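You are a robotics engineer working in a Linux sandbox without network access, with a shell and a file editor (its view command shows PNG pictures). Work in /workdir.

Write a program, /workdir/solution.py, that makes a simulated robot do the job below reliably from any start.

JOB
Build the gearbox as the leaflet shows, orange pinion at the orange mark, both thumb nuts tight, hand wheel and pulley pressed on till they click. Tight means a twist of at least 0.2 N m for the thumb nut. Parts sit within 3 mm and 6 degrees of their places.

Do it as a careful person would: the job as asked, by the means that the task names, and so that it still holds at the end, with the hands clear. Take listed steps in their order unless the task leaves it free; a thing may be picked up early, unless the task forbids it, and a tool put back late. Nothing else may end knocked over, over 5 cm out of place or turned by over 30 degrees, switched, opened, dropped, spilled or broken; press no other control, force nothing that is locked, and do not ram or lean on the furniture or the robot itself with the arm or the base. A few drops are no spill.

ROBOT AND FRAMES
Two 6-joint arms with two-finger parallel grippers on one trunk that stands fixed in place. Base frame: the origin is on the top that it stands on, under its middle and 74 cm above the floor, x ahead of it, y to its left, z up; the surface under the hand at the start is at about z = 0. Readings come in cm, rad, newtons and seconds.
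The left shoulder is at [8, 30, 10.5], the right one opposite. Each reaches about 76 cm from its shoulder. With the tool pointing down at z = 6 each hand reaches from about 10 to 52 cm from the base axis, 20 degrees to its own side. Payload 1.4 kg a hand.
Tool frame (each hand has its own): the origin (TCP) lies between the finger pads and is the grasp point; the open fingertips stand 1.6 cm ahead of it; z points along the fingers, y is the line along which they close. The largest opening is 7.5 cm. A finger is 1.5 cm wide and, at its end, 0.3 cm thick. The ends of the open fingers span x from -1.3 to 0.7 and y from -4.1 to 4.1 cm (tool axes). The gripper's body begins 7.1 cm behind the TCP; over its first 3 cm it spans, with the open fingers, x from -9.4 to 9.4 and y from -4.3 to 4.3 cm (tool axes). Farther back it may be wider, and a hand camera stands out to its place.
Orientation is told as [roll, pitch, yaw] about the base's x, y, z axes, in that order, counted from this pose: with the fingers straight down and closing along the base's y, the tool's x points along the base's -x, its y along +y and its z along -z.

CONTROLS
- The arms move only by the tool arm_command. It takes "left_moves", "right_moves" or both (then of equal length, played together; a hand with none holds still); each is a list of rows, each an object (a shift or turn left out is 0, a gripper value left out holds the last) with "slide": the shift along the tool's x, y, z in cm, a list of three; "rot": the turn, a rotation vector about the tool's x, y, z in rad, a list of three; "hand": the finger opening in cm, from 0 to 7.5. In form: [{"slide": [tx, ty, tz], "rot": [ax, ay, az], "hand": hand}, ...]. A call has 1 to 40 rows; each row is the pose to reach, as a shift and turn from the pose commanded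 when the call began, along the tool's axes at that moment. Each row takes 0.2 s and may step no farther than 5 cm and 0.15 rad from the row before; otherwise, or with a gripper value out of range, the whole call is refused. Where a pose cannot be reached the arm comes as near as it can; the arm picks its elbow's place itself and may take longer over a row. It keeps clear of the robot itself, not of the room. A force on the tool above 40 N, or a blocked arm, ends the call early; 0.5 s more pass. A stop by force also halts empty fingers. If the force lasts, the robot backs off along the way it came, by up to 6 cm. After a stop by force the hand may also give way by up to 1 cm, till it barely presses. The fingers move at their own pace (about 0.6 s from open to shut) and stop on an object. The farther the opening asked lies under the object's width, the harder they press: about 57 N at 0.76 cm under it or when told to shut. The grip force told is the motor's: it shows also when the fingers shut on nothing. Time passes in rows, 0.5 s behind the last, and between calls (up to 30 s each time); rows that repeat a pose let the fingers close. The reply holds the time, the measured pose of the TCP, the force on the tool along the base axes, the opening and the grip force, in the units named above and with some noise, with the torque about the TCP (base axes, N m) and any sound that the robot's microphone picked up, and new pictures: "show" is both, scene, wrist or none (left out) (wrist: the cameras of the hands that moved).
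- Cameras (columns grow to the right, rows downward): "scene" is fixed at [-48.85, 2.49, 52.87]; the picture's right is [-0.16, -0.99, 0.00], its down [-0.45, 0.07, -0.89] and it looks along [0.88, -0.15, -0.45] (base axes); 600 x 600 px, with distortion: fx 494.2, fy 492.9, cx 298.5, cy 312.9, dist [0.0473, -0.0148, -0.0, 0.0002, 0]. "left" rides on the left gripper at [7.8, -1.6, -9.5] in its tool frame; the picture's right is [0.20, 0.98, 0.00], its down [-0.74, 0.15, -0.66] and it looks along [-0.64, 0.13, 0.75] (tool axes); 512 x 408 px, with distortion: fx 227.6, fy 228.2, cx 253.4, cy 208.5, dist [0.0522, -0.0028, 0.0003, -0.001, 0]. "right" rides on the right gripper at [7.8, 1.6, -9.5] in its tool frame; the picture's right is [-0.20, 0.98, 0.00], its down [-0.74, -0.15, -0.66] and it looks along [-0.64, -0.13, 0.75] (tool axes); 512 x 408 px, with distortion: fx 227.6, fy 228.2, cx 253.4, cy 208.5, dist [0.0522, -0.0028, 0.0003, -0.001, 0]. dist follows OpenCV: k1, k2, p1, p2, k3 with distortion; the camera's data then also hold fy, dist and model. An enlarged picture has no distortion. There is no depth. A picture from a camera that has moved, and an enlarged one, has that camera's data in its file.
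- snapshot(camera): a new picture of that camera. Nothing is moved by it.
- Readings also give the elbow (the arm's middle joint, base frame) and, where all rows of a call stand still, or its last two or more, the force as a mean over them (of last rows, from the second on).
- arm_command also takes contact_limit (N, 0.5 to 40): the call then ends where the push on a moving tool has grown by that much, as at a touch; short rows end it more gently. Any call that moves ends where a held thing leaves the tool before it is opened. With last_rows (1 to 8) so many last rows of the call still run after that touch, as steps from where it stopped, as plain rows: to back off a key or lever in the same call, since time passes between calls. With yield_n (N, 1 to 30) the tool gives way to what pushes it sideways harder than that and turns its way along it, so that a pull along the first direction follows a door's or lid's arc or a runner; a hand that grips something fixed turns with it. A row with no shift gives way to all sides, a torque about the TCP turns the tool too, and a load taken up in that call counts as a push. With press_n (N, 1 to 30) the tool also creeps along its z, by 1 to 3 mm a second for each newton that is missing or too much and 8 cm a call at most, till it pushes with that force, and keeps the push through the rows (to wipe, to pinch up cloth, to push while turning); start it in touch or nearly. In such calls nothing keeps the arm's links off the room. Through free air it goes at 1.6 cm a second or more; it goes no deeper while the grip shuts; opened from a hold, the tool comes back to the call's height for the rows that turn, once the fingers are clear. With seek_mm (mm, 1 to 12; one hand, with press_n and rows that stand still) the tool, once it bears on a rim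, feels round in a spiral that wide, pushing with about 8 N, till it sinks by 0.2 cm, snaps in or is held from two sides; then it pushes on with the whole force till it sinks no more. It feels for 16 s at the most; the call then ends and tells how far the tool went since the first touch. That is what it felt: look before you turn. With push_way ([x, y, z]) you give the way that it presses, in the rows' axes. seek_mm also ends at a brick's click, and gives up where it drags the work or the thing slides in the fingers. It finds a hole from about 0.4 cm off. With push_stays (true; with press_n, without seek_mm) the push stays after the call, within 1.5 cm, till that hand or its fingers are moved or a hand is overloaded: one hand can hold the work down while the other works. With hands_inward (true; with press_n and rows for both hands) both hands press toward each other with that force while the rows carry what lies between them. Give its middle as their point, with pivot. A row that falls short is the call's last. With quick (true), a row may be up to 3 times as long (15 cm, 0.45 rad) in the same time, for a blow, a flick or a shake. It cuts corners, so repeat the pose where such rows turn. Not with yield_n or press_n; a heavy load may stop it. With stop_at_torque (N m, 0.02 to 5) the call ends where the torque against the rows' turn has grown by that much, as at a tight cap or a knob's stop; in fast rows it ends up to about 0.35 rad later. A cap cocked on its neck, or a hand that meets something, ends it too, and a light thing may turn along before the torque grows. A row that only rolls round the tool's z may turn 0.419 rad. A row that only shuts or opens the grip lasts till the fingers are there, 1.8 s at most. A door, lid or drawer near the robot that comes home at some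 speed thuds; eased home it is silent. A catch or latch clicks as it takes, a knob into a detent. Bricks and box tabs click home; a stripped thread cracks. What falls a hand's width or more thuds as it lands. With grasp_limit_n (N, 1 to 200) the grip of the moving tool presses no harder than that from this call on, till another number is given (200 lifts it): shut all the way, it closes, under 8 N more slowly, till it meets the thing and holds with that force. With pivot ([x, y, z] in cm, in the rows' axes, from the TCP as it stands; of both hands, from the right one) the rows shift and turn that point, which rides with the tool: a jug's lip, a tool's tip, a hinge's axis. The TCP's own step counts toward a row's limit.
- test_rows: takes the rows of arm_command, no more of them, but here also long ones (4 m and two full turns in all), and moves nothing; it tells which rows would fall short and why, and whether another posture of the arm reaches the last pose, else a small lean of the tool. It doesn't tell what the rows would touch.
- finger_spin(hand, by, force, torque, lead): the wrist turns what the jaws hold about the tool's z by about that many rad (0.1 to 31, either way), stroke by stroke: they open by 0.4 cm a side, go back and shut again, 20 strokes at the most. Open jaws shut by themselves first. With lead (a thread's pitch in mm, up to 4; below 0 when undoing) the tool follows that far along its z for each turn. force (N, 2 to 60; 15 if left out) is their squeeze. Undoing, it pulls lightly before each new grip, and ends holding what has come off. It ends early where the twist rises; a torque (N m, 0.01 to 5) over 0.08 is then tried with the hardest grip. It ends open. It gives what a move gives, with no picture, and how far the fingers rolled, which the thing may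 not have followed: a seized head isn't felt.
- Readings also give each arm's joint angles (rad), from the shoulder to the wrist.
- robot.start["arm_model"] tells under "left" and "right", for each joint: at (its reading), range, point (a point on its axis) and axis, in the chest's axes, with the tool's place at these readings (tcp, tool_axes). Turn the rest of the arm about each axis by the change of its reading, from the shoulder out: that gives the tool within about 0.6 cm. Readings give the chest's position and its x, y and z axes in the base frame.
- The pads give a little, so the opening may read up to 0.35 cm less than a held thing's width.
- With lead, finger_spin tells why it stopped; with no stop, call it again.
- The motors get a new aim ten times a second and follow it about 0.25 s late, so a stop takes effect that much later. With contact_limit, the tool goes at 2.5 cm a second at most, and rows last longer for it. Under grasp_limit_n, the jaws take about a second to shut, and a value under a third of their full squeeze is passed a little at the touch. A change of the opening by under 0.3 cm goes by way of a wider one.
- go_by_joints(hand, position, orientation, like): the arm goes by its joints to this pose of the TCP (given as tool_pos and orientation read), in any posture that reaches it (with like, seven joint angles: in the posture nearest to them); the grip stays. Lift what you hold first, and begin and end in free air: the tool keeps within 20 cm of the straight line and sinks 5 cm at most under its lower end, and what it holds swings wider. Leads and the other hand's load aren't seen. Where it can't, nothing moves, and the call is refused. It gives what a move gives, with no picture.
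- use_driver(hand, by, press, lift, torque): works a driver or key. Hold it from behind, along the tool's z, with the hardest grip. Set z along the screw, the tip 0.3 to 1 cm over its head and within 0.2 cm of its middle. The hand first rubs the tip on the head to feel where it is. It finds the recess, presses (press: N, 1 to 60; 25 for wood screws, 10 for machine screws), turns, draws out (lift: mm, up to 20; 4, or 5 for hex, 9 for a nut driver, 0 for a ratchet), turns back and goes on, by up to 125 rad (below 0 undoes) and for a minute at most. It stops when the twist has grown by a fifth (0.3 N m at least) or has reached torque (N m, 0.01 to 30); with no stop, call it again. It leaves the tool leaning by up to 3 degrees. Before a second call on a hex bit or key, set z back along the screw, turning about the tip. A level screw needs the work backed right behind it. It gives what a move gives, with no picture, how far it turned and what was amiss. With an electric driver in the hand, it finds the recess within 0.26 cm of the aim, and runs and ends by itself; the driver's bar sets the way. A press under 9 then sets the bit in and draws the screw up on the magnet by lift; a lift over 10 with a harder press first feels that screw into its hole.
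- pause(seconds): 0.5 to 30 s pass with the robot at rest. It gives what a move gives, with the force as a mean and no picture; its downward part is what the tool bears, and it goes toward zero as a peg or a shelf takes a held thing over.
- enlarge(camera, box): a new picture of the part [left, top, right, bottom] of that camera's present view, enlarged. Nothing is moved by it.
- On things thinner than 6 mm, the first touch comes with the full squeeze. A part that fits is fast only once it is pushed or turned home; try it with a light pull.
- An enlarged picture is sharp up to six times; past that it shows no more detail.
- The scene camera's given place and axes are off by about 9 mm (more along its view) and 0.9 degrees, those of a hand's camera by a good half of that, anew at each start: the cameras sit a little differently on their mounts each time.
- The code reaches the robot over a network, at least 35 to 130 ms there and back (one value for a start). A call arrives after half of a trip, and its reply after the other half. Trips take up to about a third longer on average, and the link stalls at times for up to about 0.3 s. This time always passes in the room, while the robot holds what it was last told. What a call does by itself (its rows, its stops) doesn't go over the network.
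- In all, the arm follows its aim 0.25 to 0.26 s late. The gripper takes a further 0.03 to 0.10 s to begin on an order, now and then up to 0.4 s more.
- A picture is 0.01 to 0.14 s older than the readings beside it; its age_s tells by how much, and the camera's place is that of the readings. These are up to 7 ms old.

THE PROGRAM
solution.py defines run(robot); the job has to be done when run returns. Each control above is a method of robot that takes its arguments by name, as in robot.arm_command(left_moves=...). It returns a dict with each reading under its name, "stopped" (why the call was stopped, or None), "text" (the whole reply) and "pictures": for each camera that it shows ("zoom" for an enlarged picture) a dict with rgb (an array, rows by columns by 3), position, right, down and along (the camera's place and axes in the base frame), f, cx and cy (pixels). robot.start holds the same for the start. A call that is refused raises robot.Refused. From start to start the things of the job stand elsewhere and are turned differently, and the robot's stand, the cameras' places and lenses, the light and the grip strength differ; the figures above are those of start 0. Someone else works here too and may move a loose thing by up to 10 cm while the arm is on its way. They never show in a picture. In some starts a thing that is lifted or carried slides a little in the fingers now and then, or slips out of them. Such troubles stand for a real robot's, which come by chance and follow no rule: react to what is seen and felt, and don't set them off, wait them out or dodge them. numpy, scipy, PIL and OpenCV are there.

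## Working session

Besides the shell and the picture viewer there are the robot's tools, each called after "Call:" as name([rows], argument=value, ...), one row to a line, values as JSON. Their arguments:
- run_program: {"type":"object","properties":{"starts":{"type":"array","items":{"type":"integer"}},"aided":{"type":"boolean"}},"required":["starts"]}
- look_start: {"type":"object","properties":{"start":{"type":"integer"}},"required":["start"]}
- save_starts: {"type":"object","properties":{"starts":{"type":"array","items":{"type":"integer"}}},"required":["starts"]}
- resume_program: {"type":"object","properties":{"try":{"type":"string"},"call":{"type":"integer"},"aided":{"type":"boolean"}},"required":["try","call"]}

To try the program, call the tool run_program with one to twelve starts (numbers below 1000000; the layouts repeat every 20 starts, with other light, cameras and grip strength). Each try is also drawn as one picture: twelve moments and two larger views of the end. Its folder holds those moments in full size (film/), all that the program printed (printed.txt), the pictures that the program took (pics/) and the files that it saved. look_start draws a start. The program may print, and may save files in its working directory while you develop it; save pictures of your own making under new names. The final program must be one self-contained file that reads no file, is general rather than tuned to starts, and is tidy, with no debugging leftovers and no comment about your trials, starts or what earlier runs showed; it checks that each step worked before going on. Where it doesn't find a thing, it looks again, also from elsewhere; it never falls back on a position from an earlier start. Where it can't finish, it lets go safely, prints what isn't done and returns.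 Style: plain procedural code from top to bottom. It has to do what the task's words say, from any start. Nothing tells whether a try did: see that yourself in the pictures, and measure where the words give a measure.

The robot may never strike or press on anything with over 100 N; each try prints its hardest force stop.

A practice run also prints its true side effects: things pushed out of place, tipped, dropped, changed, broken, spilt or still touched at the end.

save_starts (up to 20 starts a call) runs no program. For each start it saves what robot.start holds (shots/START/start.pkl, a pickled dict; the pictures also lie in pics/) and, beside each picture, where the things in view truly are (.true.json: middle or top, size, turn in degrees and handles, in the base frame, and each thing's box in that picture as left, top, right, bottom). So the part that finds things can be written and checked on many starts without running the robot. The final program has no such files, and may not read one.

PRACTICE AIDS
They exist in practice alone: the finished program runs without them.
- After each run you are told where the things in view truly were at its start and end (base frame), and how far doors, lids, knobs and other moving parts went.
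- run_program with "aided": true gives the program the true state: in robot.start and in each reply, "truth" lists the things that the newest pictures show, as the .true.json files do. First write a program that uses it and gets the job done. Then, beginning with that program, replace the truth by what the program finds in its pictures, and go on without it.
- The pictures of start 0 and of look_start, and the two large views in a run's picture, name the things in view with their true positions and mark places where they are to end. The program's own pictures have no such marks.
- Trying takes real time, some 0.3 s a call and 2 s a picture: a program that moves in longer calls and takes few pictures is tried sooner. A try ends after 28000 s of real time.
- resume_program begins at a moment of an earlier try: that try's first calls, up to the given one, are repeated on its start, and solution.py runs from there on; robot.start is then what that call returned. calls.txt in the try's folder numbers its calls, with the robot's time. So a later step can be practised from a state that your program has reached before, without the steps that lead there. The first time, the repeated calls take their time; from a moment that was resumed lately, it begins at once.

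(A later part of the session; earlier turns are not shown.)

Call:
run_program(starts=[101,104,106,107,108,111,112,114,115,116,117,118])

```text
start 101: the program ran to its end; ended at 1721 s after 991 calls; force stops 0; side effects: none; picture: runs/032_start101/film.png
truly, at the start (base frame, cm): gearbox base middle [20.9, 2.5, 3.7], turned -30.0 degrees; steel axle middle [41.0, 40.7, 3.2], turned -91.0 degrees; steel axle middle [41.0, 37.1, 3.2], turned -91.0 degrees; steel axle middle [40.9, 33.5, 3.2], turned -91.0 degrees; steel axle middle [40.9, 29.9, 3.2], turned -91.0 degrees; short spacer middle [33.8, 51.9, 0.6], turned -11.0 degrees; short spacer middle [32.1, 18.8, 0.6], turned 75.0 degrees; short spacer middle [50.7, 31.6, 0.6], turned 1.0 degrees; short spacer middle [25.8, 18.0, 0.6], turned -146.0 degrees; pillar sleeve middle [40.7, 22.2, 2.0], turned -95.0 degrees; pillar sleeve middle [45.1, 19.3, 2.0], turned 65.0 degrees; input pinion middle [21.2, -14.6, 2.8], turned 138.0 degrees; double gear middle [36.7, -12.3, 1.2], turned -172.0 degrees; double gear middle [36.8, -23.5, 1.2], turned 44.0 degrees; output gear middle [15.3, -21.6, 1.6], turned -63.0 degrees; acrylic cover middle [46.5, 3.8, 1.9], turned -97.0 degrees
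truly, at the end (base frame, cm): gearbox base middle [20.9, 2.4, 3.7], turned -29.0 degrees; steel axle middle [16.1, 5.0, 3.2], turned -179.0 degrees; steel axle middle [19.3, 3.3, 3.2], turned -175.0 degrees; steel axle middle [22.4, 1.5, 3.2], turned 177.0 degrees; steel axle middle [25.6, -0.3, 3.2], turned 169.0 degrees; short spacer middle [22.5, 1.5, 2.4], turned -81.0 degrees; short spacer middle [25.6, -0.3, 2.4], turned 67.0 degrees; short spacer middle [19.3, 3.3, 4.8], turned -100.0 degrees; short spacer middle [25.6, -0.3, 3.6], turned -166.0 degrees; pillar sleeve middle [29.8, -2.6, 3.4], turned -94.0 degrees; pillar sleeve middle [12.0, 7.4, 3.4], turned 45.0 degrees; input pinion middle [16.1, 5.0, 4.6], turned -167.0 degrees; double gear middle [19.3, 3.3, 3.0], turned -34.0 degrees; double gear middle [22.4, 1.5, 4.2], turned 167.0 degrees; output gear middle [25.6, -0.3, 5.8], turned -7.0 degrees; acrylic cover middle [20.8, 2.4, 5.7], turned 151.0 degrees
The gearbox is built.
[991 1721s] cpu 77

start 104: the program ran to its end; ended at 1714 s after 1002 calls; force stops 0; side effects: none; picture: runs/032_start104/film.png
truly, at the start (base frame, cm): gearbox base middle [21.3, -8.1, 3.7], turned 144.0 degrees; steel axle middle [38.3, 31.5, 3.2], turned -106.0 degrees; steel axle middle [37.2, 28.1, 3.2], turned -106.0 degrees; steel axle middle [36.2, 24.6, 3.2], turned -106.0 degrees; steel axle middle [35.2, 21.2, 3.2], turned -106.0 degrees; short spacer middle [12.7, 7.9, 0.6], turned 86.0 degrees; short spacer middle [49.4, 20.2, 0.6], turned -144.0 degrees; short spacer middle [27.5, 11.0, 0.6], turned 60.0 degrees; pillar sleeve middle [56.1, 24.7, 2.0], turned 87.0 degrees; pillar sleeve middle [35.1, 13.6, 2.0],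 turned -4.0 degrees; input pinion middle [17.4, -25.9, 2.8], turned 86.0 degrees; double gear middle [35.3, -23.0, 1.2], turned -95.0 degrees; double gear middle [40.3, -33.8, 1.2], turned -30.0 degrees; output gear middle [16.4, -34.0, 1.6], turned 105.0 degrees; acrylic cover middle [43.5, -1.4, 1.9], turned -94.0 degrees; thumb nut middle [42.5, -21.8, 0.7], turned -100.0 degrees
truly, at the end (base frame, cm): gearbox base middle [21.1, -8.4, 3.7], turned 145.0 degrees; steel axle middle [25.6, -11.5, 3.2], turned -167.0 degrees; steel axle middle [22.6, -9.4, 3.2], turned -165.0 degrees; steel axle middle [19.6, -7.3, 3.2], turned 125.0 degrees; steel axle middle [16.7, -5.2, 3.2], turned 156.0 degrees; short spacer middle [16.6, -5.2, 2.4], turned 82.0 degrees; short spacer middle [19.6, -7.3, 2.4], turned -170.0 degrees; short spacer middle [22.6, -9.4, 4.8], turned 138.0 degrees; pillar sleeve middle [29.4, -14.3, 3.4], turned 20.0 degrees; pillar sleeve middle [12.7, -2.4, 3.4], turned -160.0 degrees; input pinion middle [25.6, -11.5, 4.6], turned 69.0 degrees; double gear middle [19.6, -7.3, 4.2], turned 15.0 degrees; double gear middle [22.6, -9.4, 3.0], turned 108.0 degrees; output gear middle [16.6, -5.2, 5.8], turned 134.0 degrees; acrylic cover middle [21.1, -8.4, 5.7], turned -36.0 degrees; thumb nut middle [29.4, -14.3, 6.6], turned -95.0 degrees
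[371 639s] slid sleeve [-0.22  0.16  2.44] [0.09 1.34]
The gearbox is built.
[1002 1714s] cpu 124

start 106: the program ran to its end; ended at 1770 s after 1026 calls; force stops 0; side effects: none; picture: runs/032_start106/film.png
truly, at the start (base frame, cm): gearbox base middle [28.7, 9.4, 3.7], turned -89.0 degrees; steel axle middle [44.9, 38.2, 3.2], turned -94.0 degrees; steel axle middle [44.6, 34.6, 3.2], turned -94.0 degrees; steel axle middle [44.4, 31.1, 3.2], turned -94.0 degrees; steel axle middle [44.1, 27.5, 3.2], turned -94.0 degrees; short spacer middle [48.1, 22.3, 0.6], turned -171.0 degrees; short spacer middle [15.2, 8.2, 0.6], turned 9.0 degrees; short spacer middle [25.7, 28.0, 0.6], turned 77.0 degrees; short spacer middle [40.8, 22.0, 0.6], turned -131.0 degrees; pillar sleeve middle [38.8, -2.1, 2.0], turned 48.0 degrees; input pinion middle [20.5, -3.2, 2.8], turned -94.0 degrees; double gear middle [33.6, -9.4, 1.2], turned 160.0 degrees; double gear middle [39.4, -23.3, 1.2], turned 153.0 degrees; output gear middle [8.3, -9.4, 1.6], turned 173.0 degrees; acrylic cover middle [45.4, 6.7, 1.9], turned -92.0 degrees; thumb nut middle [45.8, -9.7, 0.7], turned -29.0 degrees
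truly, at the end (base frame, cm): gearbox base middle [28.3, 9.2, 3.7], turned -88.0 degrees; steel axle middle [28.4, 7.4, 3.2], turned -167.0 degrees; steel axle middle [28.5, 3.7, 3.2], turned -174.0 degrees; steel axle middle [28.2, 11.0, 3.2], turned -72.0 degrees; steel axle middle [28.2, 14.7, 3.2], turned -61.0 degrees; short spacer middle [28.3, 11.0, 4.8], turned -143.0 degrees; short spacer middle [28.4, 3.8, 3.6], turned -177.0 degrees; pillar sleeve middle [28.0, 19.4, 3.4], turned -71.0 degrees; pillar sleeve middle [28.6, -1.0, 3.4], turned -30.0 degrees; input pinion middle [28.2, 14.7, 4.6], turned -113.0 degrees; double gear middle [28.4, 7.4, 4.2], turned -152.0 degrees; double gear middle [28.2, 11.0, 3.0], turned -138.0 degrees; output gear middle [28.4, 3.7, 5.8], turned -148.0 degrees; acrylic cover middle [28.3, 9.2, 5.7], turned -89.0 degrees; thumb nut middle [28.0, 19.4, 6.6], turned -47.0 degrees; thumb nut middle [28.6, -1.0, 6.6], turned 84.0 degrees
[470 802s] ! thumb nut 1: the thumb nut is not where it was
The gearbox is built.
[1026 1770s] cpu 107

start 107: the program ran to its end; ended at 1659 s after 982 calls; force stops 0; side effects: none; picture: runs/032_start107/film.png
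truly, at the start (base frame, cm): gearbox base middle [31.9, 5.4, 3.7], turned -83.0 degrees; steel axle middle [38.1, 43.3, 3.2], turned -84.0 degrees; steel axle middle [38.4, 39.7, 3.2], turned -84.0 degrees; steel axle middle [38.8, 36.1, 3.2], turned -84.0 degrees; steel axle middle [39.2, 32.5, 3.2], turned -84.0 degrees; short spacer middle [18.8, 7.9, 0.6], turned -169.0 degrees; short spacer middle [21.9, 12.0, 0.6], turned -18.0 degrees; short spacer middle [45.2, 35.3, 0.6], turned 179.0 degrees; pillar sleeve middle [29.5, 32.2, 2.0], turned -121.0 degrees; pillar sleeve middle [36.1, 23.2, 2.0], turned 174.0 degrees; input pinion middle [29.0, -13.2, 2.8], turned 68.0 degrees; double gear middle [38.4, -13.4, 1.2], turned -91.0 degrees; double gear middle [36.9, -24.5, 1.2], turned -98.0 degrees; output gear middle [21.9, -12.7, 1.6], turned 77.0 degrees; acrylic cover middle [44.6, 9.6, 1.9], turned -78.0 degrees; thumb nut middle [41.8, -6.2, 0.7], turned 167.0 degrees
truly, at the end (base frame, cm): gearbox base middle [31.6, 5.1, 3.7], turned -81.0 degrees; steel axle middle [30.7, 10.5, 3.2], turned -151.0 degrees; steel axle middle [31.3, 6.9, 3.2], turned -159.0 degrees; steel axle middle [31.8, 3.3, 3.2], turned -161.0 degrees; steel axle middle [32.4, -0.3, 3.2], turned -115.0 degrees; short spacer middle [32.3, -0.2, 3.6], turned 30.0 degrees; short spacer middle [31.8, 3.3, 2.4], turned 171.0 degrees; short spacer middle [32.4, -0.3, 2.4], turned -36.0 degrees; short spacer middle [31.3, 6.9, 4.8], turned 119.0 degrees; pillar sleeve middle [33.1, -5.0, 3.4], turned 166.0 degrees; pillar sleeve middle [30.1, 15.2, 3.4], turned 103.0 degrees; input pinion middle [30.7, 10.5, 4.6], turned 75.0 degrees; double gear middle [31.8, 3.3, 4.2], turned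 -45.0 degrees; double gear middle [31.3, 6.9, 3.0], turned -9.0 degrees; output gear middle [32.3, -0.3, 5.8], turned 95.0 degrees; acrylic cover middle [31.6, 5.2, 5.7], turned -82.0 degrees
[395 636s] slid sleeve [ 0.09 -0.33  0.3 ] [-0.37  2.42]
The gearbox is built.
[982 1659s] cpu 113

start 108: the program ran to its end; ended at 1746 s after 1033 calls; force stops 0; side effects: none; picture: runs/032_start108/film.png
truly, at the start (base frame, cm): gearbox base middle [26.0, 7.7, 3.7], turned 100.0 degrees; steel axle middle [46.4, 30.3, 3.2], turned -104.0 degrees; steel axle middle [45.6, 26.8, 3.2], turned -104.0 degrees; steel axle middle [44.7, 23.3, 3.2], turned -104.0 degrees; steel axle middle [43.9, 19.8, 3.2], turned -104.0 degrees; short spacer middle [14.7, -2.9, 0.6], turned 117.0 degrees; short spacer middle [35.3, 1.1, 0.6], turned 124.0 degrees; short spacer middle [47.1, 12.6, 0.6], turned -58.0 degrees; short spacer middle [35.8, 5.6, 0.6], turned -23.0 degrees; pillar sleeve middle [31.0, 27.9, 2.0], turned -34.0 degrees; pillar sleeve middle [44.6, 36.4, 2.0], turned 39.0 degrees; input pinion middle [20.5, -21.1, 2.8], turned -116.0 degrees; double gear middle [34.3, -21.8, 1.2], turned -84.0 degrees; double gear middle [46.5, -33.4, 1.2], turned -67.0 degrees; output gear middle [27.2, -17.7, 1.6], turned -93.0 degrees; acrylic cover middle [47.2, -2.2, 1.9], turned -89.0 degrees
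truly, at the end (base frame, cm): gearbox base middle [26.1, 7.8, 3.7], turned 100.0 degrees; steel axle middle [27.1, 2.4, 3.2], turned -140.0 degrees; steel axle middle [25.8, 9.6, 3.2], turned -114.0 degrees; steel axle middle [25.2, 13.1, 3.2], turned -94.0 degrees; steel axle middle [26.4, 6.0, 3.2], turned -54.0 degrees; short spacer middle [26.5, 6.0, 4.8], turned 156.0 degrees; pillar sleeve middle [27.9, -2.3, 3.4], turned -85.0 degrees; pillar sleeve middle [24.3, 17.8, 3.4], turned 110.0 degrees; input pinion middle [27.1, 2.4, 4.6], turned -16.0 degrees; double gear middle [25.8, 9.6, 4.2], turned -23.0 degrees; double gear middle [26.5, 6.0, 3.0], turned 21.0 degrees; output gear middle [25.2, 13.1, 5.8], turned -35.0 degrees; acrylic cover middle [26.2, 7.7, 5.7], turned -80.0 degrees; thumb nut middle [27.9, -2.3, 6.6], turned -88.0 degrees; thumb nut middle [24.3, 17.8, 6.6], turned -55.0 degrees; hand wheel middle [27.1, 2.4, 7.8], turned 73.0 degrees
[347 580s] ! output gear: the seat is out of reach with this grip
The gearbox is built.
[1033 1746s] cpu 113

start 111: the program ran to its end; ended at 1744 s after 1012 calls; force stops 1, the hardest at 40 N; side effects: none; picture: runs/032_start111/film.png
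truly, at the start (base frame, cm): gearbox base middle [30.5, 7.0, 3.7], turned -90.0 degrees; steel axle middle [40.8, 34.2, 3.2], turned -99.0 degrees; steel axle middle [40.3, 30.6, 3.2], turned -99.0 degrees; steel axle middle [39.7, 27.1, 3.2], turned -99.0 degrees; steel axle middle [39.2, 23.5, 3.2], turned -99.0 degrees; short spacer middle [18.8, 29.0, 0.6], turned -81.0 degrees; short spacer middle [39.1, 18.2, 0.6], turned 31.0 degrees; short spacer middle [38.4, 11.5, 0.6], turned 49.0 degrees; short spacer middle [17.6, 18.9, 0.6], turned 154.0 degrees; pillar sleeve middle [44.6, 39.7, 2.0], turned 71.0 degrees; pillar sleeve middle [34.3, 39.9, 2.0], turned 163.0 degrees; double gear middle [37.1, -10.9, 1.2], turned -100.0 degrees; double gear middle [38.6, -21.0, 1.2], turned -82.0 degrees; output gear middle [18.2, -20.1, 1.6], turned -131.0 degrees; acrylic cover middle [44.3, 6.4, 1.9], turned -90.0 degrees; thumb nut middle [44.6, -9.3, 0.7], turned 17.0 degrees
truly, at the end (base frame, cm): gearbox base middle [30.3, 6.8, 3.7], turned -89.0 degrees; steel axle middle [30.2, 12.3, 3.2], turned -147.0 degrees; steel axle middle [30.3, 8.7, 3.2], turned -157.0 degrees; steel axle middle [30.3, 5.0, 3.2], turned -174.0 degrees; steel axle middle [30.4, 1.4, 3.2], turned -123.0 degrees; short spacer middle [30.3, 8.7, 4.8], turned 171.0 degrees; short spacer middle [30.4, 1.4, 2.4], turned -21.0 degrees; short spacer middle [30.4, 1.4, 3.6], turned -10.0 degrees; pillar sleeve middle [30.2, 17.1, 3.4], turned 82.0 degrees; pillar sleeve middle [30.4, -3.3, 3.4], turned 70.0 degrees; input pinion middle [30.2, 12.4, 4.6], turned -19.0 degrees; double gear middle [30.3, 5.0, 4.2], turned -50.0 degrees; double gear middle [30.3, 8.7, 3.0], turned 11.0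 degrees; output gear middle [30.4, 1.4, 5.8], turned -108.0 degrees; acrylic cover middle [30.3, 6.9, 5.7], turned -89.0 degrees; thumb nut middle [30.1, 17.0, 6.6], turned 7.0 degrees
[710 1220s] ! thumb nut 2: the arm did not arrive
The gearbox is built.
[1012 1744s] cpu 87

start 112: the program ran to its end; ended at 1799 s after 1074 calls; force stops 0; side effects: none; picture: runs/032_start112/film.png
truly, at the start (base frame, cm): gearbox base middle [27.6, -24.4, 3.7], turned 44.0 degrees; steel axle middle [17.8, 12.6, 3.2], turned -52.0 degrees; steel axle middle [20.0, 9.8, 3.2], turned -52.0 degrees; steel axle middle [22.3, 7.0, 3.2], turned -52.0 degrees; steel axle middle [24.5, 4.2, 3.2], turned -52.0 degrees; short spacer middle [14.0, 17.4, 0.6], turned -7.0 degrees; short spacer middle [3.3, -12.3, 0.6], turned -44.0 degrees; short spacer middle [9.0, 10.9, 0.6], turned -138.0 degrees; short spacer middle [21.2, -16.3, 0.6], turned 111.0 degrees; pillar sleeve middle [15.3, -19.6, 2.0], turned 118.0 degrees; pillar sleeve middle [20.1, -6.6, 2.0], turned 81.0 degrees; input pinion middle [35.2, -34.8, 2.8], turned 82.0 degrees; double gear middle [38.5, -27.7, 1.2], turned 134.0 degrees; double gear middle [44.0, -36.8, 1.2], turned -137.0 degrees; output gear middle [39.1, -49.0, 1.6], turned -107.0 degrees; acrylic cover middle [38.1, -8.0, 1.9], turned -45.0 degrees
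truly, at the end (base frame, cm): gearbox base middle [27.7, -24.7, 3.7], turned 41.0 degrees; steel axle middle [29.1, -23.5, 3.2], turned -105.0 degrees; short spacer middle [26.4, -25.9, 4.8], turned -37.0 degrees; short spacer middle [31.8, -21.1, 3.6], turned -50.0 degrees; short spacer middle [31.8, -21.1, 2.4], turned 148.0 degrees; short spacer middle [29.1, -23.5, 2.4], turned 112.0 degrees; pillar sleeve middle [35.4, -18.0, 3.4], turned 120.0 degrees; pillar sleeve middle [20.0, -31.5, 3.4], turned -48.0 degrees; input pinion middle [23.6, -28.3, 4.6], turned 135.0 degrees; double gear middle [29.1, -23.5, 4.2], turned 157.0 degrees; double gear middle [26.4, -25.9, 3.0], turned -96.0 degrees; output gear middle [31.8, -21.1, 5.8], turned -62.0 degrees; acrylic cover middle [27.8, -24.7, 5.7], turned 41.0 degrees; thumb nut middle [20.1, -31.5, 6.6], turned 121.0 degrees; thumb nut middle [35.4, -18.0, 6.6], turned 129.0 degrees; hand wheel middle [23.6, -28.3, 7.8], turned -109.0 degrees
[334 564s] short right row 9 of 17 aim [ 74.31  35.55 -26.29 -11.1    2.57  32.4 ] other [-14.67 -20.96  17.52 -10.48   0.37   0.33] tool [15.15  8.52  9.74] gap 3.0 body 7.0 apart 1.4
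[334 564s] ! spacer on axle 2: the hand was stopped: it cannot go there
[336 566s] short right row 1 of 1 aim [ 73.74  32.58 -23.61 -11.62   2.96  28.12] other [-14.82 -20.97  17.5  -10.45   0.22   0.19] tool [15.64  7.39 10.58] gap 3.0 body 7.6 apart 2.4
[337 566s] short right row 1 of 2 aim [ 73.69  33.96 -26.3   -9.31   2.86  28.18] other [-14.82 -20.97  17.5  -10.45   0.22   0.19] tool [15.66  7.44 10.87] gap 3.0 body 7.6 apart 2.1
[338 570s] ! spacer on axle 2: there is no clear way
[342 583s] ! spacer on axle 2: there is no clear way
[346 593s] short right row 2 of 19 aim [ 73.36  34.41 -25.52 -11.37   0.98  34.93] other [-14.66 -20.96  17.85 -10.29   0.5    0.4 ] tool [15.16  8.48 10.22] gap 3.0 body 7.6 apart 1.6
[346 593s] ! spacer on axle 2: the hand was stopped: it cannot go there
[350 603s] short right row 20 of 22 aim [ 77.48  35.   -19.18 -37.26 -18.8  -39.35] other [-14.67 -20.92  17.88 -10.08   0.22   0.44] tool [13.74 17.42  7.6 ] gap 3.0 body -0.1 apart 1.5
[350 603s] ! spacer on axle 2: the hand was stopped: it cannot go there
[355 617s] short right row 24 of 27 aim [ 81.47  44.09 -38.35 -14.15  16.4   81.46] other [-14.52 -20.82  17.76 -10.41   0.41   0.53] tool [13.68 17.68  8.57] gap 3.0 body -0.3 apart -0.5
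[355 617s] ! spacer on axle 2: the hand was stopped: it cannot go there
[377 656s] short right row 6 of 6 aim [ 12.28 -28.49  52.67 -48.7   -1.34   0.71] other [-14.95 -21.05  17.9   -9.86   0.28   0.45] tool [ 25.63 -25.28   5.46] gap 1.5 body 0.6 apart 38.5
[486 827s] ! thumb nut 1: the hand was stopped: stopped in row 5 (right hand): the held thing left the tool; the commanded pose is now the measured one
[494 837s] ! thumb nut 1: the thumb nut is not where it was
[997 1667s] ! thumb nut 2: the thumb nut 2 binds above the cover
The gearbox is built.
[1074 1799s] cpu 132

start 114: the program ran to its end; ended at 979 s after 627 calls; force stops 0; side effects: gb axle1 is still touched; picture: runs/032_start114/film.png
truly, at the start (base frame, cm): gearbox base middle [23.3, -3.8, 3.7], turned 176.0 degrees; steel axle middle [49.1, 29.1, 3.2], turned -103.0 degrees; steel axle middle [48.3, 25.6, 3.2], turned -103.0 degrees; steel axle middle [47.5, 22.1, 3.2], turned -103.0 degrees; steel axle middle [46.7, 18.6, 3.2], turned -103.0 degrees; short spacer middle [29.5, 5.9, 0.6], turned 172.0 degrees; short spacer middle [11.5, 16.9, 0.6], turned -76.0 degrees; pillar sleeve middle [41.1, 18.6, 2.0], turned -130.0 degrees; pillar sleeve middle [49.1, 12.0, 2.0], turned 25.0 degrees; input pinion middle [23.7, -25.8, 2.8], turned 39.0 degrees; double gear middle [30.1, -15.7, 1.2], turned 157.0 degrees; double gear middle [40.4, -35.7, 1.2], turned -63.0 degrees; output gear middle [32.3, -25.2, 1.6], turned 74.0 degrees; acrylic cover middle [44.0, -3.0, 1.9], turned -90.0 degrees; thumb nut middle [42.8, -26.5, 0.7], turned -56.0 degrees; thumb nut middle [51.1, -30.5, 0.7], turned -95.0 degrees
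truly, at the end (base frame, cm): gearbox base middle [23.3, -3.8, 3.7], turned 176.0 degrees; steel axle middle [28.8, -4.2, 3.2], turned 151.0 degrees; steel axle middle [48.8, 21.5, 11.6], turned -145.0 degrees; steel axle middle [48.0, 19.5, 3.2], turned -105.0 degrees; steel axle middle [47.0, 15.9, 3.2], turned -112.0 degrees; short spacer middle [29.5, 5.9, 0.6], turned 172.0 degrees; short spacer middle [11.5, 16.9, 0.6], turned -76.0 degrees; pillar sleeve middle [41.1, 18.6, 2.0], turned -130.0 degrees; pillar sleeve middle [49.1, 12.0, 2.0], turned 25.0 degrees; input pinion middle [23.7, -25.8, 2.8], turned 39.0 degrees; double gear middle [30.1, -15.7, 1.2], turned 157.0 degrees; double gear middle [40.4, -35.7, 1.2], turned -63.0 degrees; output gear middle [32.3, -25.2, 1.6], turned 74.0 degrees; acrylic cover middle [44.0, -3.0, 1.9], turned -90.0 degrees; thumb nut middle [42.8, -26.5, 0.7], turned -56.0 degrees; thumb nut middle [51.1, -30.5, 0.7], turned -95.0 degrees
[157 271s] ! axle 2: the axle does not go in
[218 360s] ! axle 2: the axle does not go in
[283 450s] ! axle 2: the axle does not go in
[347 546s] ! axle 2: the axle does not go in
[412 644s] ! axle 2: the axle does not go in
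[478 748s] ! axle 2: the axle does not go in
[537 834s] ! axle 2: the axle does not go in
[600 928s] ! axle 2: the axle does not go in
Stopped: no try at the axle 2 has worked
Not done: axle 2, axle 3, axle 4, spacer on axle 3, lower spacer on axle 4, upper spacer on axle 4, pinion, double gear on axle 2, double gear on axle 3, spacer on axle 2, output gear, sleeve 1, sleeve 2, cover, thumb nut 1, thumb nut 2, pulley, hand wheel
[627 979s] cpu 34

start 115: the program ran to its end; ended at 1669 s after 1002 calls; force stops 0; side effects: none; picture: runs/032_start115/film.png
truly, at the start (base frame, cm): gearbox base middle [33.5, -11.1, 3.7], turned -83.0 degrees; steel axle middle [41.3, 20.8, 3.2], turned -79.0 degrees; steel axle middle [42.0, 17.3, 3.2], turned -79.0 degrees; steel axle middle [42.7, 13.8, 3.2], turned -79.0 degrees; steel axle middle [43.4, 10.3, 3.2], turned -79.0 degrees; short spacer middle [10.9, 6.3, 0.6], turned -35.0 degrees; short spacer middle [35.9, 28.7, 0.6], turned 57.0 degrees; short spacer middle [48.8, 8.6, 0.6], turned 105.0 degrees; short spacer middle [43.5, 2.8, 0.6], turned -50.0 degrees; pillar sleeve middle [22.8, -10.6, 2.0], turned 1.0 degrees; input pinion middle [23.1, -18.6, 2.8], turned 72.0 degrees; double gear middle [31.4, -29.5, 1.2], turned 158.0 degrees; double gear middle [45.7, -41.6, 1.2], turned -77.0 degrees; output gear middle [32.2, -38.2, 1.6], turned -157.0 degrees; acrylic cover middle [45.6, -13.8, 1.9], turned -99.0 degrees; thumb nut middle [41.3, -29.2, 0.7], turned -82.0 degrees
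truly, at the end (base frame, cm): gearbox base middle [33.5, -11.1, 3.7], turned -83.0 degrees; steel axle middle [34.2, -16.5, 3.2], turned -139.0 degrees; steel axle middle [33.7, -12.9, 3.2], turned -82.0 degrees; steel axle middle [33.3, -9.3, 3.2], turned -94.0 degrees; steel axle middle [32.8, -5.7, 3.2], turned -100.0 degrees; short spacer middle [34.2, -16.5, 3.6], turned 4.0 degrees; short spacer middle [33.3, -9.3, 4.8], turned 52.0 degrees; short spacer middle [34.2, -16.5, 2.4], turned -15.0 degrees; pillar sleeve middle [32.2, -0.9, 3.4], turned -168.0 degrees; pillar sleeve middle [34.8, -21.2, 3.4], turned -131.0 degrees; input pinion middle [32.8, -5.7, 4.6], turned 147.0 degrees; double gear middle [33.3, -9.3, 3.0], turned -106.0 degrees; double gear middle [33.7, -12.9, 4.2], turned 17.0 degrees; output gear middle [34.2, -16.5, 5.8], turned -116.0 degrees; acrylic cover middle [33.5, -11.1, 5.7], turned -83.0 degrees; thumb nut middle [32.2, -1.0, 6.6], turned -53.0 degrees
[339 583s] ! output gear: the output gear is not where it was
The gearbox is built.
[1002 1669s] cpu 75

start 116: the program ran to its end; ended at 2021 s after 1155 calls; force stops 0; side effects: none; picture: runs/032_start116/film.png
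truly, at the start (base frame, cm): gearbox base middle [32.2, -7.7, 3.7], turned -176.0 degrees; steel axle middle [3.2, 15.5, 3.2], turned -4.0 degrees; steel axle middle [6.8, 15.2, 3.2], turned -4.0 degrees; steel axle middle [10.4, 15.0, 3.2], turned -4.0 degrees; steel axle middle [14.0, 14.7, 3.2], turned -4.0 degrees; short spacer middle [29.8, 5.6, 0.6], turned 135.0 degrees; short spacer middle [10.6, 3.6, 0.6], turned 67.0 degrees; short spacer middle [46.8, 2.1, 0.6], turned -159.0 degrees; short spacer middle [48.9, 11.1, 0.6], turned -151.0 degrees; pillar sleeve middle [5.2, 7.8, 2.0], turned -168.0 degrees; pillar sleeve middle [-7.6, 13.7, 2.0], turned 20.0 degrees; input pinion middle [39.2, -19.3, 2.8], turned 105.0 degrees; double gear middle [39.8, 4.3, 1.2], turned -133.0 degrees; double gear middle [63.1, 11.9, 1.2], turned -89.0 degrees; output gear middle [55.7, 0.1, 1.6], turned 11.0 degrees; acrylic cover middle [31.0, 13.9, 1.9], turned -1.0 degrees
truly, at the end (base frame, cm): gearbox base middle [32.1, -7.8, 3.7], turned -179.0 degrees; steel axle middle [30.3, -7.8, 3.2], turned -41.0 degrees; steel axle middle [33.9, -7.7, 3.2], turned -33.0 degrees; short spacer middle [26.7, -7.9, 2.4], turned 106.0 degrees; short spacer middle [26.6, -7.9, 3.6], turned -156.0 degrees; short spacer middle [33.9, -7.7, 4.8], turned -162.0 degrees; pillar sleeve middle [42.2, -7.5, 3.4], turned 84.0 degrees; pillar sleeve middle [21.9, -8.1, 3.4], turned -9.0 degrees; input pinion middle [37.6, -7.6, 4.6], turned 93.0 degrees; double gear middle [33.9, -7.7, 3.0], turned -166.0 degrees; double gear middle [30.3, -7.8, 4.2], turned -137.0 degrees; output gear middle [26.6, -7.8, 5.8], turned 39.0 degrees; acrylic cover middle [32.0, -7.8, 5.7], turned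 1.0 degrees; thumb nut middle [42.3, -7.5, 6.6], turned 107.0 degrees; thumb nut middle [21.9, -8.0, 6.6], turned -14.0 degrees; hand wheel middle [67.8, 22.9, 1.6], turned 106.0 degrees
[65 126s] short right row 19 of 22 aim [ 70.74  35.64 -27.13 -15.63  -0.29  33.34] other [-14.63 -21.25  17.95 -10.1    0.54   1.31] tool [17.44 10.31  9.98] gap 2.1 body 8.0 apart 0.1
[65 126s] ! axle 1: the hand was stopped: it cannot go there
[66 126s] short left row 1 of 1 aim [-14.63 -21.22  17.69 -10.01   0.59   1.31] other [ 65.87  31.7  -22.88 -16.36  -3.95  25.6 ] tool [23.28 25.41 18.22] gap 7.5 body 5.1 apart 1.6
[69 134s] short right row 1 of 23 aim [ 65.97  33.   -26.87 -13.23  -3.36  25.96] other [-14.74 -21.27  17.65 -10.12   0.45   0.65] tool [19.81  8.08 11.79] gap 2.1 body 11.3 apart 1.8
[69 134s] ! axle 1: the hand was stopped: it cannot go there
[76 150s] ! axle 1: the axle rack is not where it was
[311 545s] ! double gear on axle 3: there is no clear way
[313 549s] ! double gear on axle 3: there is no clear way
[315 554s] ! double gear on axle 3: there is no clear way
[326 577s] ! double gear on axle 3: the fingers do not get round the double gear
[354 625s] ! spacer on axle 2: there is no clear way
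[492 872s] ! thumb nut 1: there is no clear way
[1039 1801s] ! hand wheel: no hand can bring a hand wheel to its place
[1047 1816s] ! hand wheel: no hand can bring a hand wheel to its place
[1059 1834s] ! hand wheel: no hand can bring a hand wheel to its place
Stopped: the hand wheel is nowhere to be seen
Not done: hand wheel
[1155 2021s] cpu 164

start 117: the program ran to its end; ended at 1629 s after 981 calls; force stops 0; side effects: none; picture: runs/032_start117/film.png
truly, at the start (base frame, cm): gearbox base middle [24.7, -6.9, 3.7], turned -158.0 degrees; steel axle middle [43.4, 16.3, 3.2], turned -92.0 degrees; steel axle middle [43.3, 12.7, 3.2], turned -92.0 degrees; steel axle middle [43.2, 9.1, 3.2], turned -92.0 degrees; steel axle middle [43.0, 5.5, 3.2], turned -92.0 degrees; short spacer middle [40.3, -7.2, 0.6], turned 85.0 degrees; short spacer middle [49.3, 8.4, 0.6], turned 140.0 degrees; short spacer middle [48.5, 23.4, 0.6], turned -57.0 degrees; pillar sleeve middle [20.6, 7.4, 2.0], turned -137.0 degrees; pillar sleeve middle [49.3, 31.2, 2.0], turned 114.0 degrees; input pinion middle [27.8, -28.7, 2.8], turned 68.0 degrees; double gear middle [35.2, -27.5, 1.2], turned -93.0 degrees; double gear middle [33.2, -35.2, 1.2], turned -13.0 degrees; output gear middle [18.8, -28.5, 1.6], turned -20.0 degrees; acrylic cover middle [47.7, -9.6, 1.9], turned -92.0 degrees; thumb nut middle [49.9, -30.4, 0.7], turned -18.0 degrees
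truly, at the end (base frame, cm): gearbox base middle [24.6, -6.9, 3.7], turned -159.0 degrees; steel axle middle [19.5, -8.9, 3.2], turned -140.0 degrees; steel axle middle [22.9, -7.6, 3.2], turned -125.0 degrees; steel axle middle [26.3, -6.2, 3.2], turned -117.0 degrees; short spacer middle [23.0, -7.6, 2.4], turned 78.0 degrees; short spacer middle [26.3, -6.2, 4.8], turned 90.0 degrees; short spacer middle [19.6, -8.9, 2.4], turned -147.0 degrees; pillar sleeve middle [34.1, -3.1, 3.4], turned -157.0 degrees; pillar sleeve middle [15.1, -10.6, 3.4], turned -145.0 degrees; input pinion middle [29.7, -4.9, 4.6], turned 55.0 degrees; double gear middle [23.0, -7.6, 4.2], turned -57.0 degrees; double gear middle [26.3, -6.2, 3.0], turned 33.0 degrees; output gear middle [19.5, -8.9, 5.8], turned 73.0 degrees; acrylic cover middle [24.6, -6.8, 5.7], turned -159.0 degrees; thumb nut middle [34.1, -3.2, 6.6], turned -59.0 degrees; hand wheel middle [29.7, -4.9, 7.8], turned 44.0 degrees
[214 366s] ! upper spacer on axle 4: the spacer is not where it was
The gearbox is built.
[981 1629s] cpu 82

start 118: the program ran to its end; ended at 1952 s after 1128 calls; force stops 0; side effects: none; picture: runs/032_start118/film.png
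truly, at the start (base frame, cm): gearbox base middle [22.1, -3.6, 3.7], turned -34.0 degrees; steel axle middle [41.2, 26.9, 3.2], turned -92.0 degrees; steel axle middle [41.0, 23.3, 3.2], turned -92.0 degrees; steel axle middle [40.9, 19.7, 3.2], turned -92.0 degrees; steel axle middle [40.7, 16.1, 3.2], turned -92.0 degrees; short spacer middle [35.6, 26.2, 0.6], turned 97.0 degrees; short spacer middle [20.7, 11.9, 0.6], turned -139.0 degrees; short spacer middle [39.4, 31.9, 0.6], turned 142.0 degrees; short spacer middle [29.1, 12.9, 0.6], turned -176.0 degrees; pillar sleeve middle [43.4, 34.6, 2.0], turned -115.0 degrees; pillar sleeve middle [47.0, 24.0, 2.0], turned 129.0 degrees; input pinion middle [24.1, -20.7, 2.8], turned -93.0 degrees; double gear middle [39.1, -19.0, 1.2], turned -119.0 degrees; double gear middle [38.4, -30.9, 1.2], turned -14.0 degrees; output gear middle [23.9, -31.3, 1.6], turned 74.0 degrees; acrylic cover middle [44.2, -1.4, 1.9], turned -88.0 degrees
truly, at the end (base frame, cm): gearbox base middle [22.2, -3.6, 3.7], turned -33.0 degrees; steel axle middle [23.7, -4.5, 3.2], turned -173.0 degrees; steel axle middle [26.8, -6.6, 3.2], turned -112.0 degrees; steel axle middle [20.7, -2.5, 3.2], turned -123.0 degrees; steel axle middle [17.6, -0.6, 3.2], turned -118.0 degrees; short spacer middle [26.8, -6.6, 2.4], turned 12.0 degrees; short spacer middle [23.7, -4.5, 2.4], turned -113.0 degrees; short spacer middle [20.7, -2.5, 4.8], turned 168.0 degrees; pillar sleeve middle [13.6, 2.0, 3.4], turned -158.0 degrees; pillar sleeve middle [30.7, -9.2, 3.4], turned 115.0 degrees; input pinion middle [17.7, -0.6, 4.6], turned 5.0 degrees; double gear middle [23.7, -4.5, 4.2], turned -158.0 degrees; double gear middle [20.7,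 -2.5, 3.0], turned 128.0 degrees; output gear middle [26.8, -6.6, 5.8], turned 57.0 degrees; acrylic cover middle [22.2, -3.6, 5.7], turned 146.0 degrees; thumb nut middle [30.7, -9.2, 6.6], turned 91.0 degrees
[329 571s] ! output gear: the output gear is not where it was
[526 879s] ! cover: the cover does not go in
[1097 1893s] ! hand wheel: the fingers do not get round the hand wheel
The gearbox is built.
[1128 1952s] cpu 118
```

```bash
cd /workdir; sed -n '/== axle 2/,$p' runs/032_start114/dlog.txt | head -48 | cut -c1-200; ls runs/032_start114/v | sed -n 28,60p
```

```text
[92 170s] == axle 2 cpu 20
[92 170s] pick axle left cost 0.8 lean 0 [48.34 25.76  0.36]
[94 178s]   rack found 0.80/269 moved mm [ 1.45 -0.92  0.22]
[94 178s]   stand axle found 0.56/91 match 1.00 moved mm [ 0.08 -0.35 -0.01] z 0.38
[97 181s]   rack found 0.77/141 moved mm [ -8.96 -33.82  -0.41]
[97 181s]   stand axle found 0.79/91 match 1.00 moved mm [0.25 0.27 0.04] z 0.35
[99 184s]   at grip, off mm [-0.33  0.47 -1.19] F [8.8, -1.8, 0.6]
[100 186s]   shut: gap 0.63 grip N 59.1
[103 193s]   held axle found 0.00/37 wide 0.11 moved mm [-1.79 -0.03 -0.2 ] wide [-0.13 -0.62  8.19] [-0.   -0.04] gap 0.63
[103 193s]   base found 0.91/370 moved mm [-0.13 -0.05  0.75] turned -0.01
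[106 197s]   held axle found 0.36/50 wide 0.50 moved mm [ 1.73 -0.44  0.31] wide [-1.3   0.33  5.46] [-0.4  -0.15] gap 0.63
[106 197s]   base found 0.81/224 moved mm [ 0.04 -0.45 -0.32] turned 0.03
[106 197s]   hover miss mm [-0.53  1.15  2.65] tilt [ 0.28 -0.1 ]
[107 199s]   hover miss mm [ 1.33 -1.29  7.92] tilt [-0.25  0.38]
[108 200s]   hover miss mm [-0.74  1.13  4.34] tilt [-0.05 -0.23]
[110 205s]   entered mm [ 0.27 -0.79 -5.79] F [1.1, -2.9, 6.3]
[111 207s]   entered mm [ 0.17 -0.96 -5.99] F [2.9, -5.9, 10.5]
[115 210s]   held axle found 0.33/51 wide 0.47 moved mm [ 2.63 -0.73  0.31] wide [-0.92  0.2   6.24] [-0.72 -1.95] gap 0.64
[115 210s]   base found 0.83/227 moved mm [-0.03  0.14 -0.03] turned -0.00
[115 210s]   hover miss mm [-0.16  0.3   4.9 ] tilt [ 0.27 -0.06]
[116 213s]   entered mm [ 0.63 -0.07 -5.57] F [2.5, -4.9, 6.9]
[117 215s]   entered mm [ 0.65  0.06 -5.97] F [3.2, -5.5, 10.5]
[121 218s]   held axle found 0.15/41 wide 0.43 moved mm [-0.43  1.32 -0.16] wide [1.22 0.29 9.82] [-0.86  0.33] gap 0.64
[121 218s]   base found 0.83/232 moved mm [ 0.27 -0.18 -0.22] turned 0.07
[121 218s]   hover miss mm [-0.52 -0.6   6.24] tilt [0.16 0.3 ]
[122 220s]   hover miss mm [-1.56  0.6   5.05] tilt [-0.04 -0.17]
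[123 222s]   hover miss mm [-0.4   0.63  2.06] tilt [-0.11 -0.  ]
[125 226s]   entered mm [ 0.58 -0.65 -5.37] F [-0.7, -0.3, 5.7]
[126 228s]   entered mm [ 0.58 -0.75 -5.47] F [1.4, -6.1, 9.6]
[130 232s]   held axle found 0.20/40 wide 0.51 moved mm [-0.21  1.42 -0.09] wide [0.56 1.08 8.61] [-0.53  0.57] gap 0.63
[130 232s]   base found 0.83/223 moved mm [-0.38  0.21  0.24] turned -0.03
[130 232s]   hover miss mm [ 0.04 -0.36  5.72] tilt [0.05 0.17]
[131 235s]   entered mm [ 1.15  0.09 -5.47] F [0.1, 0.3, 4.6]
[132 237s]   entered mm [ 0.79 -0.14 -5.74] F [1.5, -2.7, 7.8]
[136 240s]   held axle found 0.20/41 wide 0.43 moved mm [ 0.24  0.1  -0.07] wide [0.76 0.29 9.86] [-0.03  1.11] gap 0.63
[136 240s]   base found 0.83/232 moved mm [ 0.23 -0.01 -0.15] turned 0.03
[136 240s]   hover miss mm [-1.55 -1.05  7.46] tilt [-0.05  0.2 ]
[137 242s]   hover miss mm [-0.32  0.42  4.9 ] tilt [-0.03 -0.03]
[138 244s]   entered mm [-0.51  0.76 -5.3 ] F [0.8, -1.9, 5.4]
[139 246s]   entered mm [-0.51  0.76 -5.5 ] F [1.8, -4.4, 8.9]
[143 250s]   held axle found 0.35/51 wide 0.45 moved mm [ 3.19 -0.18  0.37] wide [-0.59  0.84  6.66] [ 0.24 -1.36] gap 0.63
[143 250s]   base found 0.82/220 moved mm [0.2  0.09 0.09] turned 0.00
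[143 250s]   hover miss mm [ 0.23 -2.6   2.99] tilt [0.18 0.02]
[144 252s]   hover miss mm [-0.5  -0.14  4.83] tilt [-0.1  -0.11]
[145 254s]   entered mm [ 0.45 -1.05 -5.48] F [-0.7, 0.1, 3.9]
[146 256s]   entered mm [ 0.45 -1.05 -5.68] F [2.1, -4.8, 9.4]
[150 260s]   held axle found 0.22/37 wide 0.43 moved mm [-1.83  0.45 -0.14] wide [ 0.53 -0.37  6.12] [-0.44 -0.94] gap 0.63
[150 260s]   base found 0.83/228 moved mm [-0.14 -0.29  0.03] turned -0.02
0028_wide.pkl
0029_wide.pkl
0030_wide.pkl
0031_stand_axle.pkl
0032_stand_axle.pkl
0033_seat_axle_1.pkl
0034_seat_axle_1.pkl
0035_seated_axle_1.pkl
0036_stand_axle.pkl
0037_stand_axle.pkl
0038_seat_axle_2.pkl
0039_seat_axle_2.pkl
0040_blocked.pkl
0041_seat_axle_2.pkl
0042_blocked.pkl
0043_seat_axle_2.pkl
0044_blocked.pkl
0045_seat_axle_2.pkl
0046_blocked.pkl
0047_seat_axle_2.pkl
0048_blocked.pkl
0049_seat_axle_2.pkl
0050_blocked.pkl
0051_seat_axle_2.pkl
0052_blocked.pkl
0053_seat_axle_2.pkl
0054_seat_axle_2.pkl
0055_blocked.pkl
0056_seat_axle_2.pkl
0057_blocked.pkl
0058_seat_axle_2.pkl
0059_blocked.pkl
0060_seat_axle_2.pkl
```

```bash
cd /workdir; sed -n '/== hand wheel/,$p' runs/032_start116/dlog.txt | head -30 | cut -c1-200; echo; grep -B12 -A6 "did not arrive" runs/032_start111/dlog.txt | cut -c1-260; echo; grep -B8 -A3 "no clear way" runs/032_start116/dlog.txt | cut -c1-200 | head -90
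```

```text
[1039 1801s] == hand wheel cpu 143
[1039 1801s]   daring 1
[1039 1801s]   daring 2
[1039 1801s] ! hand wheel: no hand can bring a hand wheel to its place
[1041 1807s]   explored [[-105.46  -21.52   18.73   -8.11   -0.06    3.09]
 [-103.63  -17.82   17.72  -10.99   -1.43    2.7 ]
 [ -40.07  -20.96    2.23   -9.04   -0.56    2.6 ]]
[1043 1812s]    hand wheel 0.43 [array([67.83, 22.47])] 1
[1045 1814s]    hand wheel 0.54 [array([67.77, 22.48])] 2
[1047 1816s]    hand wheel 0.58 [array([68.21, 22.62])] 3
[1047 1816s]   daring 1
[1047 1816s]   daring 2
[1047 1816s] ! hand wheel: no hand can bring a hand wheel to its place
[1051 1822s]    hand wheel 0.38 [array([68.55, 22.49])] 1
[1053 1824s]    hand wheel 0.46 [array([68.55, 22.49])] 2
[1055 1826s]    hand wheel 0.50 [array([68.55, 22.49])] 3
[1057 1828s]    hand wheel 0.53 [array([68.55, 22.49])] 4
[1059 1834s]    hand wheel 0.54 [array([68.24, 22.68])] 4
[1059 1834s]   daring 1
[1059 1834s]   daring 2
[1059 1834s] ! hand wheel: no hand can bring a hand wheel to its place
[1087 1879s]   explored [[ -85.32  -21.08    1.77   -9.17   -0.5    92.56]
 [ -88.36    0.21    4.69  -22.      2.36   22.49]
 [-100.07  -20.96    2.23   -9.04   -0.56   92.6 ]]
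[1092 1889s]   explored [[ -70.11  -21.19    2.25   -8.77   -0.83   92.64]
 [ -70.21   -4.06   24.25  -27.78    2.58   64.15]
 [-105.07  -20.96   18.23   -9.04   -0.56    2.6 ]]
[1099 1900s]   explored [[-100.46  -21.23    2.65   -9.09   -0.35    2.65]
 [ -85.69   -3.86    4.81  -10.51   -3.54   16.26]
 [ -85.07  -20.96    2.23   -9.04   -0.56    2.6 ]]

[688 1187s]   seated thumb nut 1 found 0.89/80 off mm [ 0.1  -0.51 -0.2 ]
[690 1193s]   shut: gap 2.45 grip N 54.9
[700 1208s]   stroke 38.2 [0.03 0.   0.06 0.02 0.01 0.06 0.32 0.42] drag [0.39 0.38 0.92 6.5  3.4  2.3 ] mean [ 0.25  0.1   0.32 -1.51  0.45 -0.81]
[702 1210s]   base found 0.74/220 moved mm [ 0.89  1.5  -0.33] turned -0.05
[702 1210s]   seated thumb nut 1 found 1.00/78 off mm [ 0.17 -0.52 -0.12]
[702 1210s] == thumb nut 2 cpu 67
[702 1210s] pick thumb nut right cost 0.9 lean 12 [ 55.65 -15.5    0.  ]
[704 1214s]   drift [-1.09 -2.14  0.84] [ 0.06 -0.12 -0.39]
[706 1216s]   stand thumb nut found 0.99/80 match 0.95 moved mm [ 4.82 -3.33  1.61] z 0.16
[707 1217s]   arrive off mm [17.68  4.2   4.24]
[708 1218s]   arrive off mm [12.24  2.38 -6.19]
[709 1219s]   arrive off mm [31.21  7.53 27.54]
[710 1220s] ! thumb nut 2: the arm did not arrive
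[713 1223s]    !! ['stopped in row 3 (right hand): the force on the tool passed its limit at 40 N (the readings are from after the stop); the commanded pose is now the measured one']
[713 1223s] pick thumb nut right cost 1.3 lean 12 [ 56.13 -15.84   0.16]
[715 1226s]   stand thumb nut found 0.99/80 match 0.95 moved mm [0.22 0.57 1.75] z 0.34
[716 1228s]   arrive off mm [6.48 1.99 7.86]
[717 1229s]   arrive off mm [ -7.53  -1.65 -16.44]
[720 1232s]   stand thumb nut found 0.97/80 match 0.96 moved mm [-2.4  -0.49 -1.35] z 0.20

[306 534s]   home mm [-0.53  0.23 -0.29] F [0.1, 0.8, 4.7]
[310 538s]   base found 0.90/197 moved mm [-0.64  0.52 -0.09] turned 0.06
[310 538s]   seated double gear on axle 2 found 0.61/212 off mm [-0.19  0.14 -0.11]
[310 538s] == double gear on axle 3 cpu 66
[310 538s]   daring 1
[310 538s]   daring 2
[310 538s] pick double gear left cost 4.3 lean 36 [63.05 11.71  0.  ]
[311 545s]   explored None
[311 545s] ! double gear on axle 3: there is no clear way
[313 549s] pick double gear left cost 5.5 lean 36 [63.05 11.71  0.  ]
[313 549s]   explored None
[313 549s] ! double gear on axle 3: there is no clear way
[315 554s] pick double gear left cost 6.0 lean 42 [63.05 11.71  0.  ]
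[315 554s]   explored None
[315 554s] ! double gear on axle 3: there is no clear way
[317 559s] pick double gear left cost 6.4 lean 42 [63.05 11.71  0.  ]
[320 568s]   stand double gear found 0.45/176 match 0.84 moved mm [ 3.06 -1.11  2.78] z 0.28
[323 571s]   stand double gear found 0.31/163 match 0.70 moved mm [-1.76  2.22  1.22] z 0.40
--
[346 611s]   entered mm [ 0.8   1.51 -7.49] F [-0.8, -0.1, 2.9]
[348 614s]   home mm [1.78 0.05 9.4 ] F [-1.8, -0.3, 10.7]
[350 621s]   home mm [0.66 0.06 0.3 ] F [0.1, -0.2, 6.5]
[354 625s]   base found 0.93/200 moved mm [ 0.8   0.27 -0.28] turned 0.03
[354 625s]   seated double gear on axle 3 found 0.52/93 off mm [-0.04  0.24  0.53]
[354 625s] == spacer on axle 2 cpu 82
[354 625s] pick spacer left cost 3.9 lean 18 [48.82 10.73  0.  ]
[354 625s]   explored None
[354 625s] ! spacer on axle 2: there is no clear way
[356 632s] pick spacer right cost 4.7 lean 36 [48.82 10.73  0.  ]
[359 645s]   stand spacer found 0.94/69 match 0.95 moved mm [2.6  1.37 0.24] z 0.02
[360 647s]   arrive off mm [ 2.2  -2.27  1.77]
--
[485 863s]   hover miss mm [ 0.08 -0.63  7.47] tilt [-0.32 -0.07]
[487 867s]   entered mm [ 0.48 -0.21 -9.48] F [5.2, -9.1, 2.4]
[488 869s]   home mm [0.85 0.4  0.17] F [4.4, -7.0, 2.4]
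[492 872s]   base found 1.00/92 moved mm [-0.1  -0.12  0.75] turned 0.19
[492 872s]   seated cover found 1.00/171 off mm [-0.08 -0.25  0.08]
[492 872s] == thumb nut 1 cpu 101
[492 872s] pick thumb nut left cost 3.4 lean 24 [47.31 16.08  0.  ]
[492 872s]   explored None
[492 872s] ! thumb nut 1: there is no clear way
[495 880s] pick thumb nut right cost 4.4 lean 42 [47.31 16.08  0.  ]
[499 898s]   stand thumb nut found 0.84/86 match 0.92 moved mm [ 3.27 -1.52  1.07] z 0.11
[502 901s]   stand thumb nut found 0.70/87 match 0.84 moved mm [-2.27  1.61 -0.15] z 0.09
--
[1099 1900s]   explored [[-100.46  -21.23    2.65   -9.09   -0.35    2.65]
 [ -85.69   -3.86    4.81  -10.51   -3.54   16.26]
 [ -85.07  -20.96    2.23   -9.04   -0.56    2.6 ]]
[1118 1934s]   explored [[ 55.2   25.67 -27.4  -12.72   0.99  92.67]
 [ 77.96   7.33  -3.28 -19.05   5.7   74.72]
 [ 92.77  25.01 -11.22 -29.37   4.58  95.  ]
 [100.33  25.38 -26.99 -13.26   1.2   93.29]]
[1120 1938s]   explored None
[1120 1938s]   no view: there is no clear way
[1123 1943s]   explored [[ 85.07  26.56 -27.13 -12.78   1.23  93.41]
 [ 74.06   6.39  -6.92 -16.42   4.81  68.07]
 [ 92.87 -19.89  34.   -16.81  13.76 -25.39]
```

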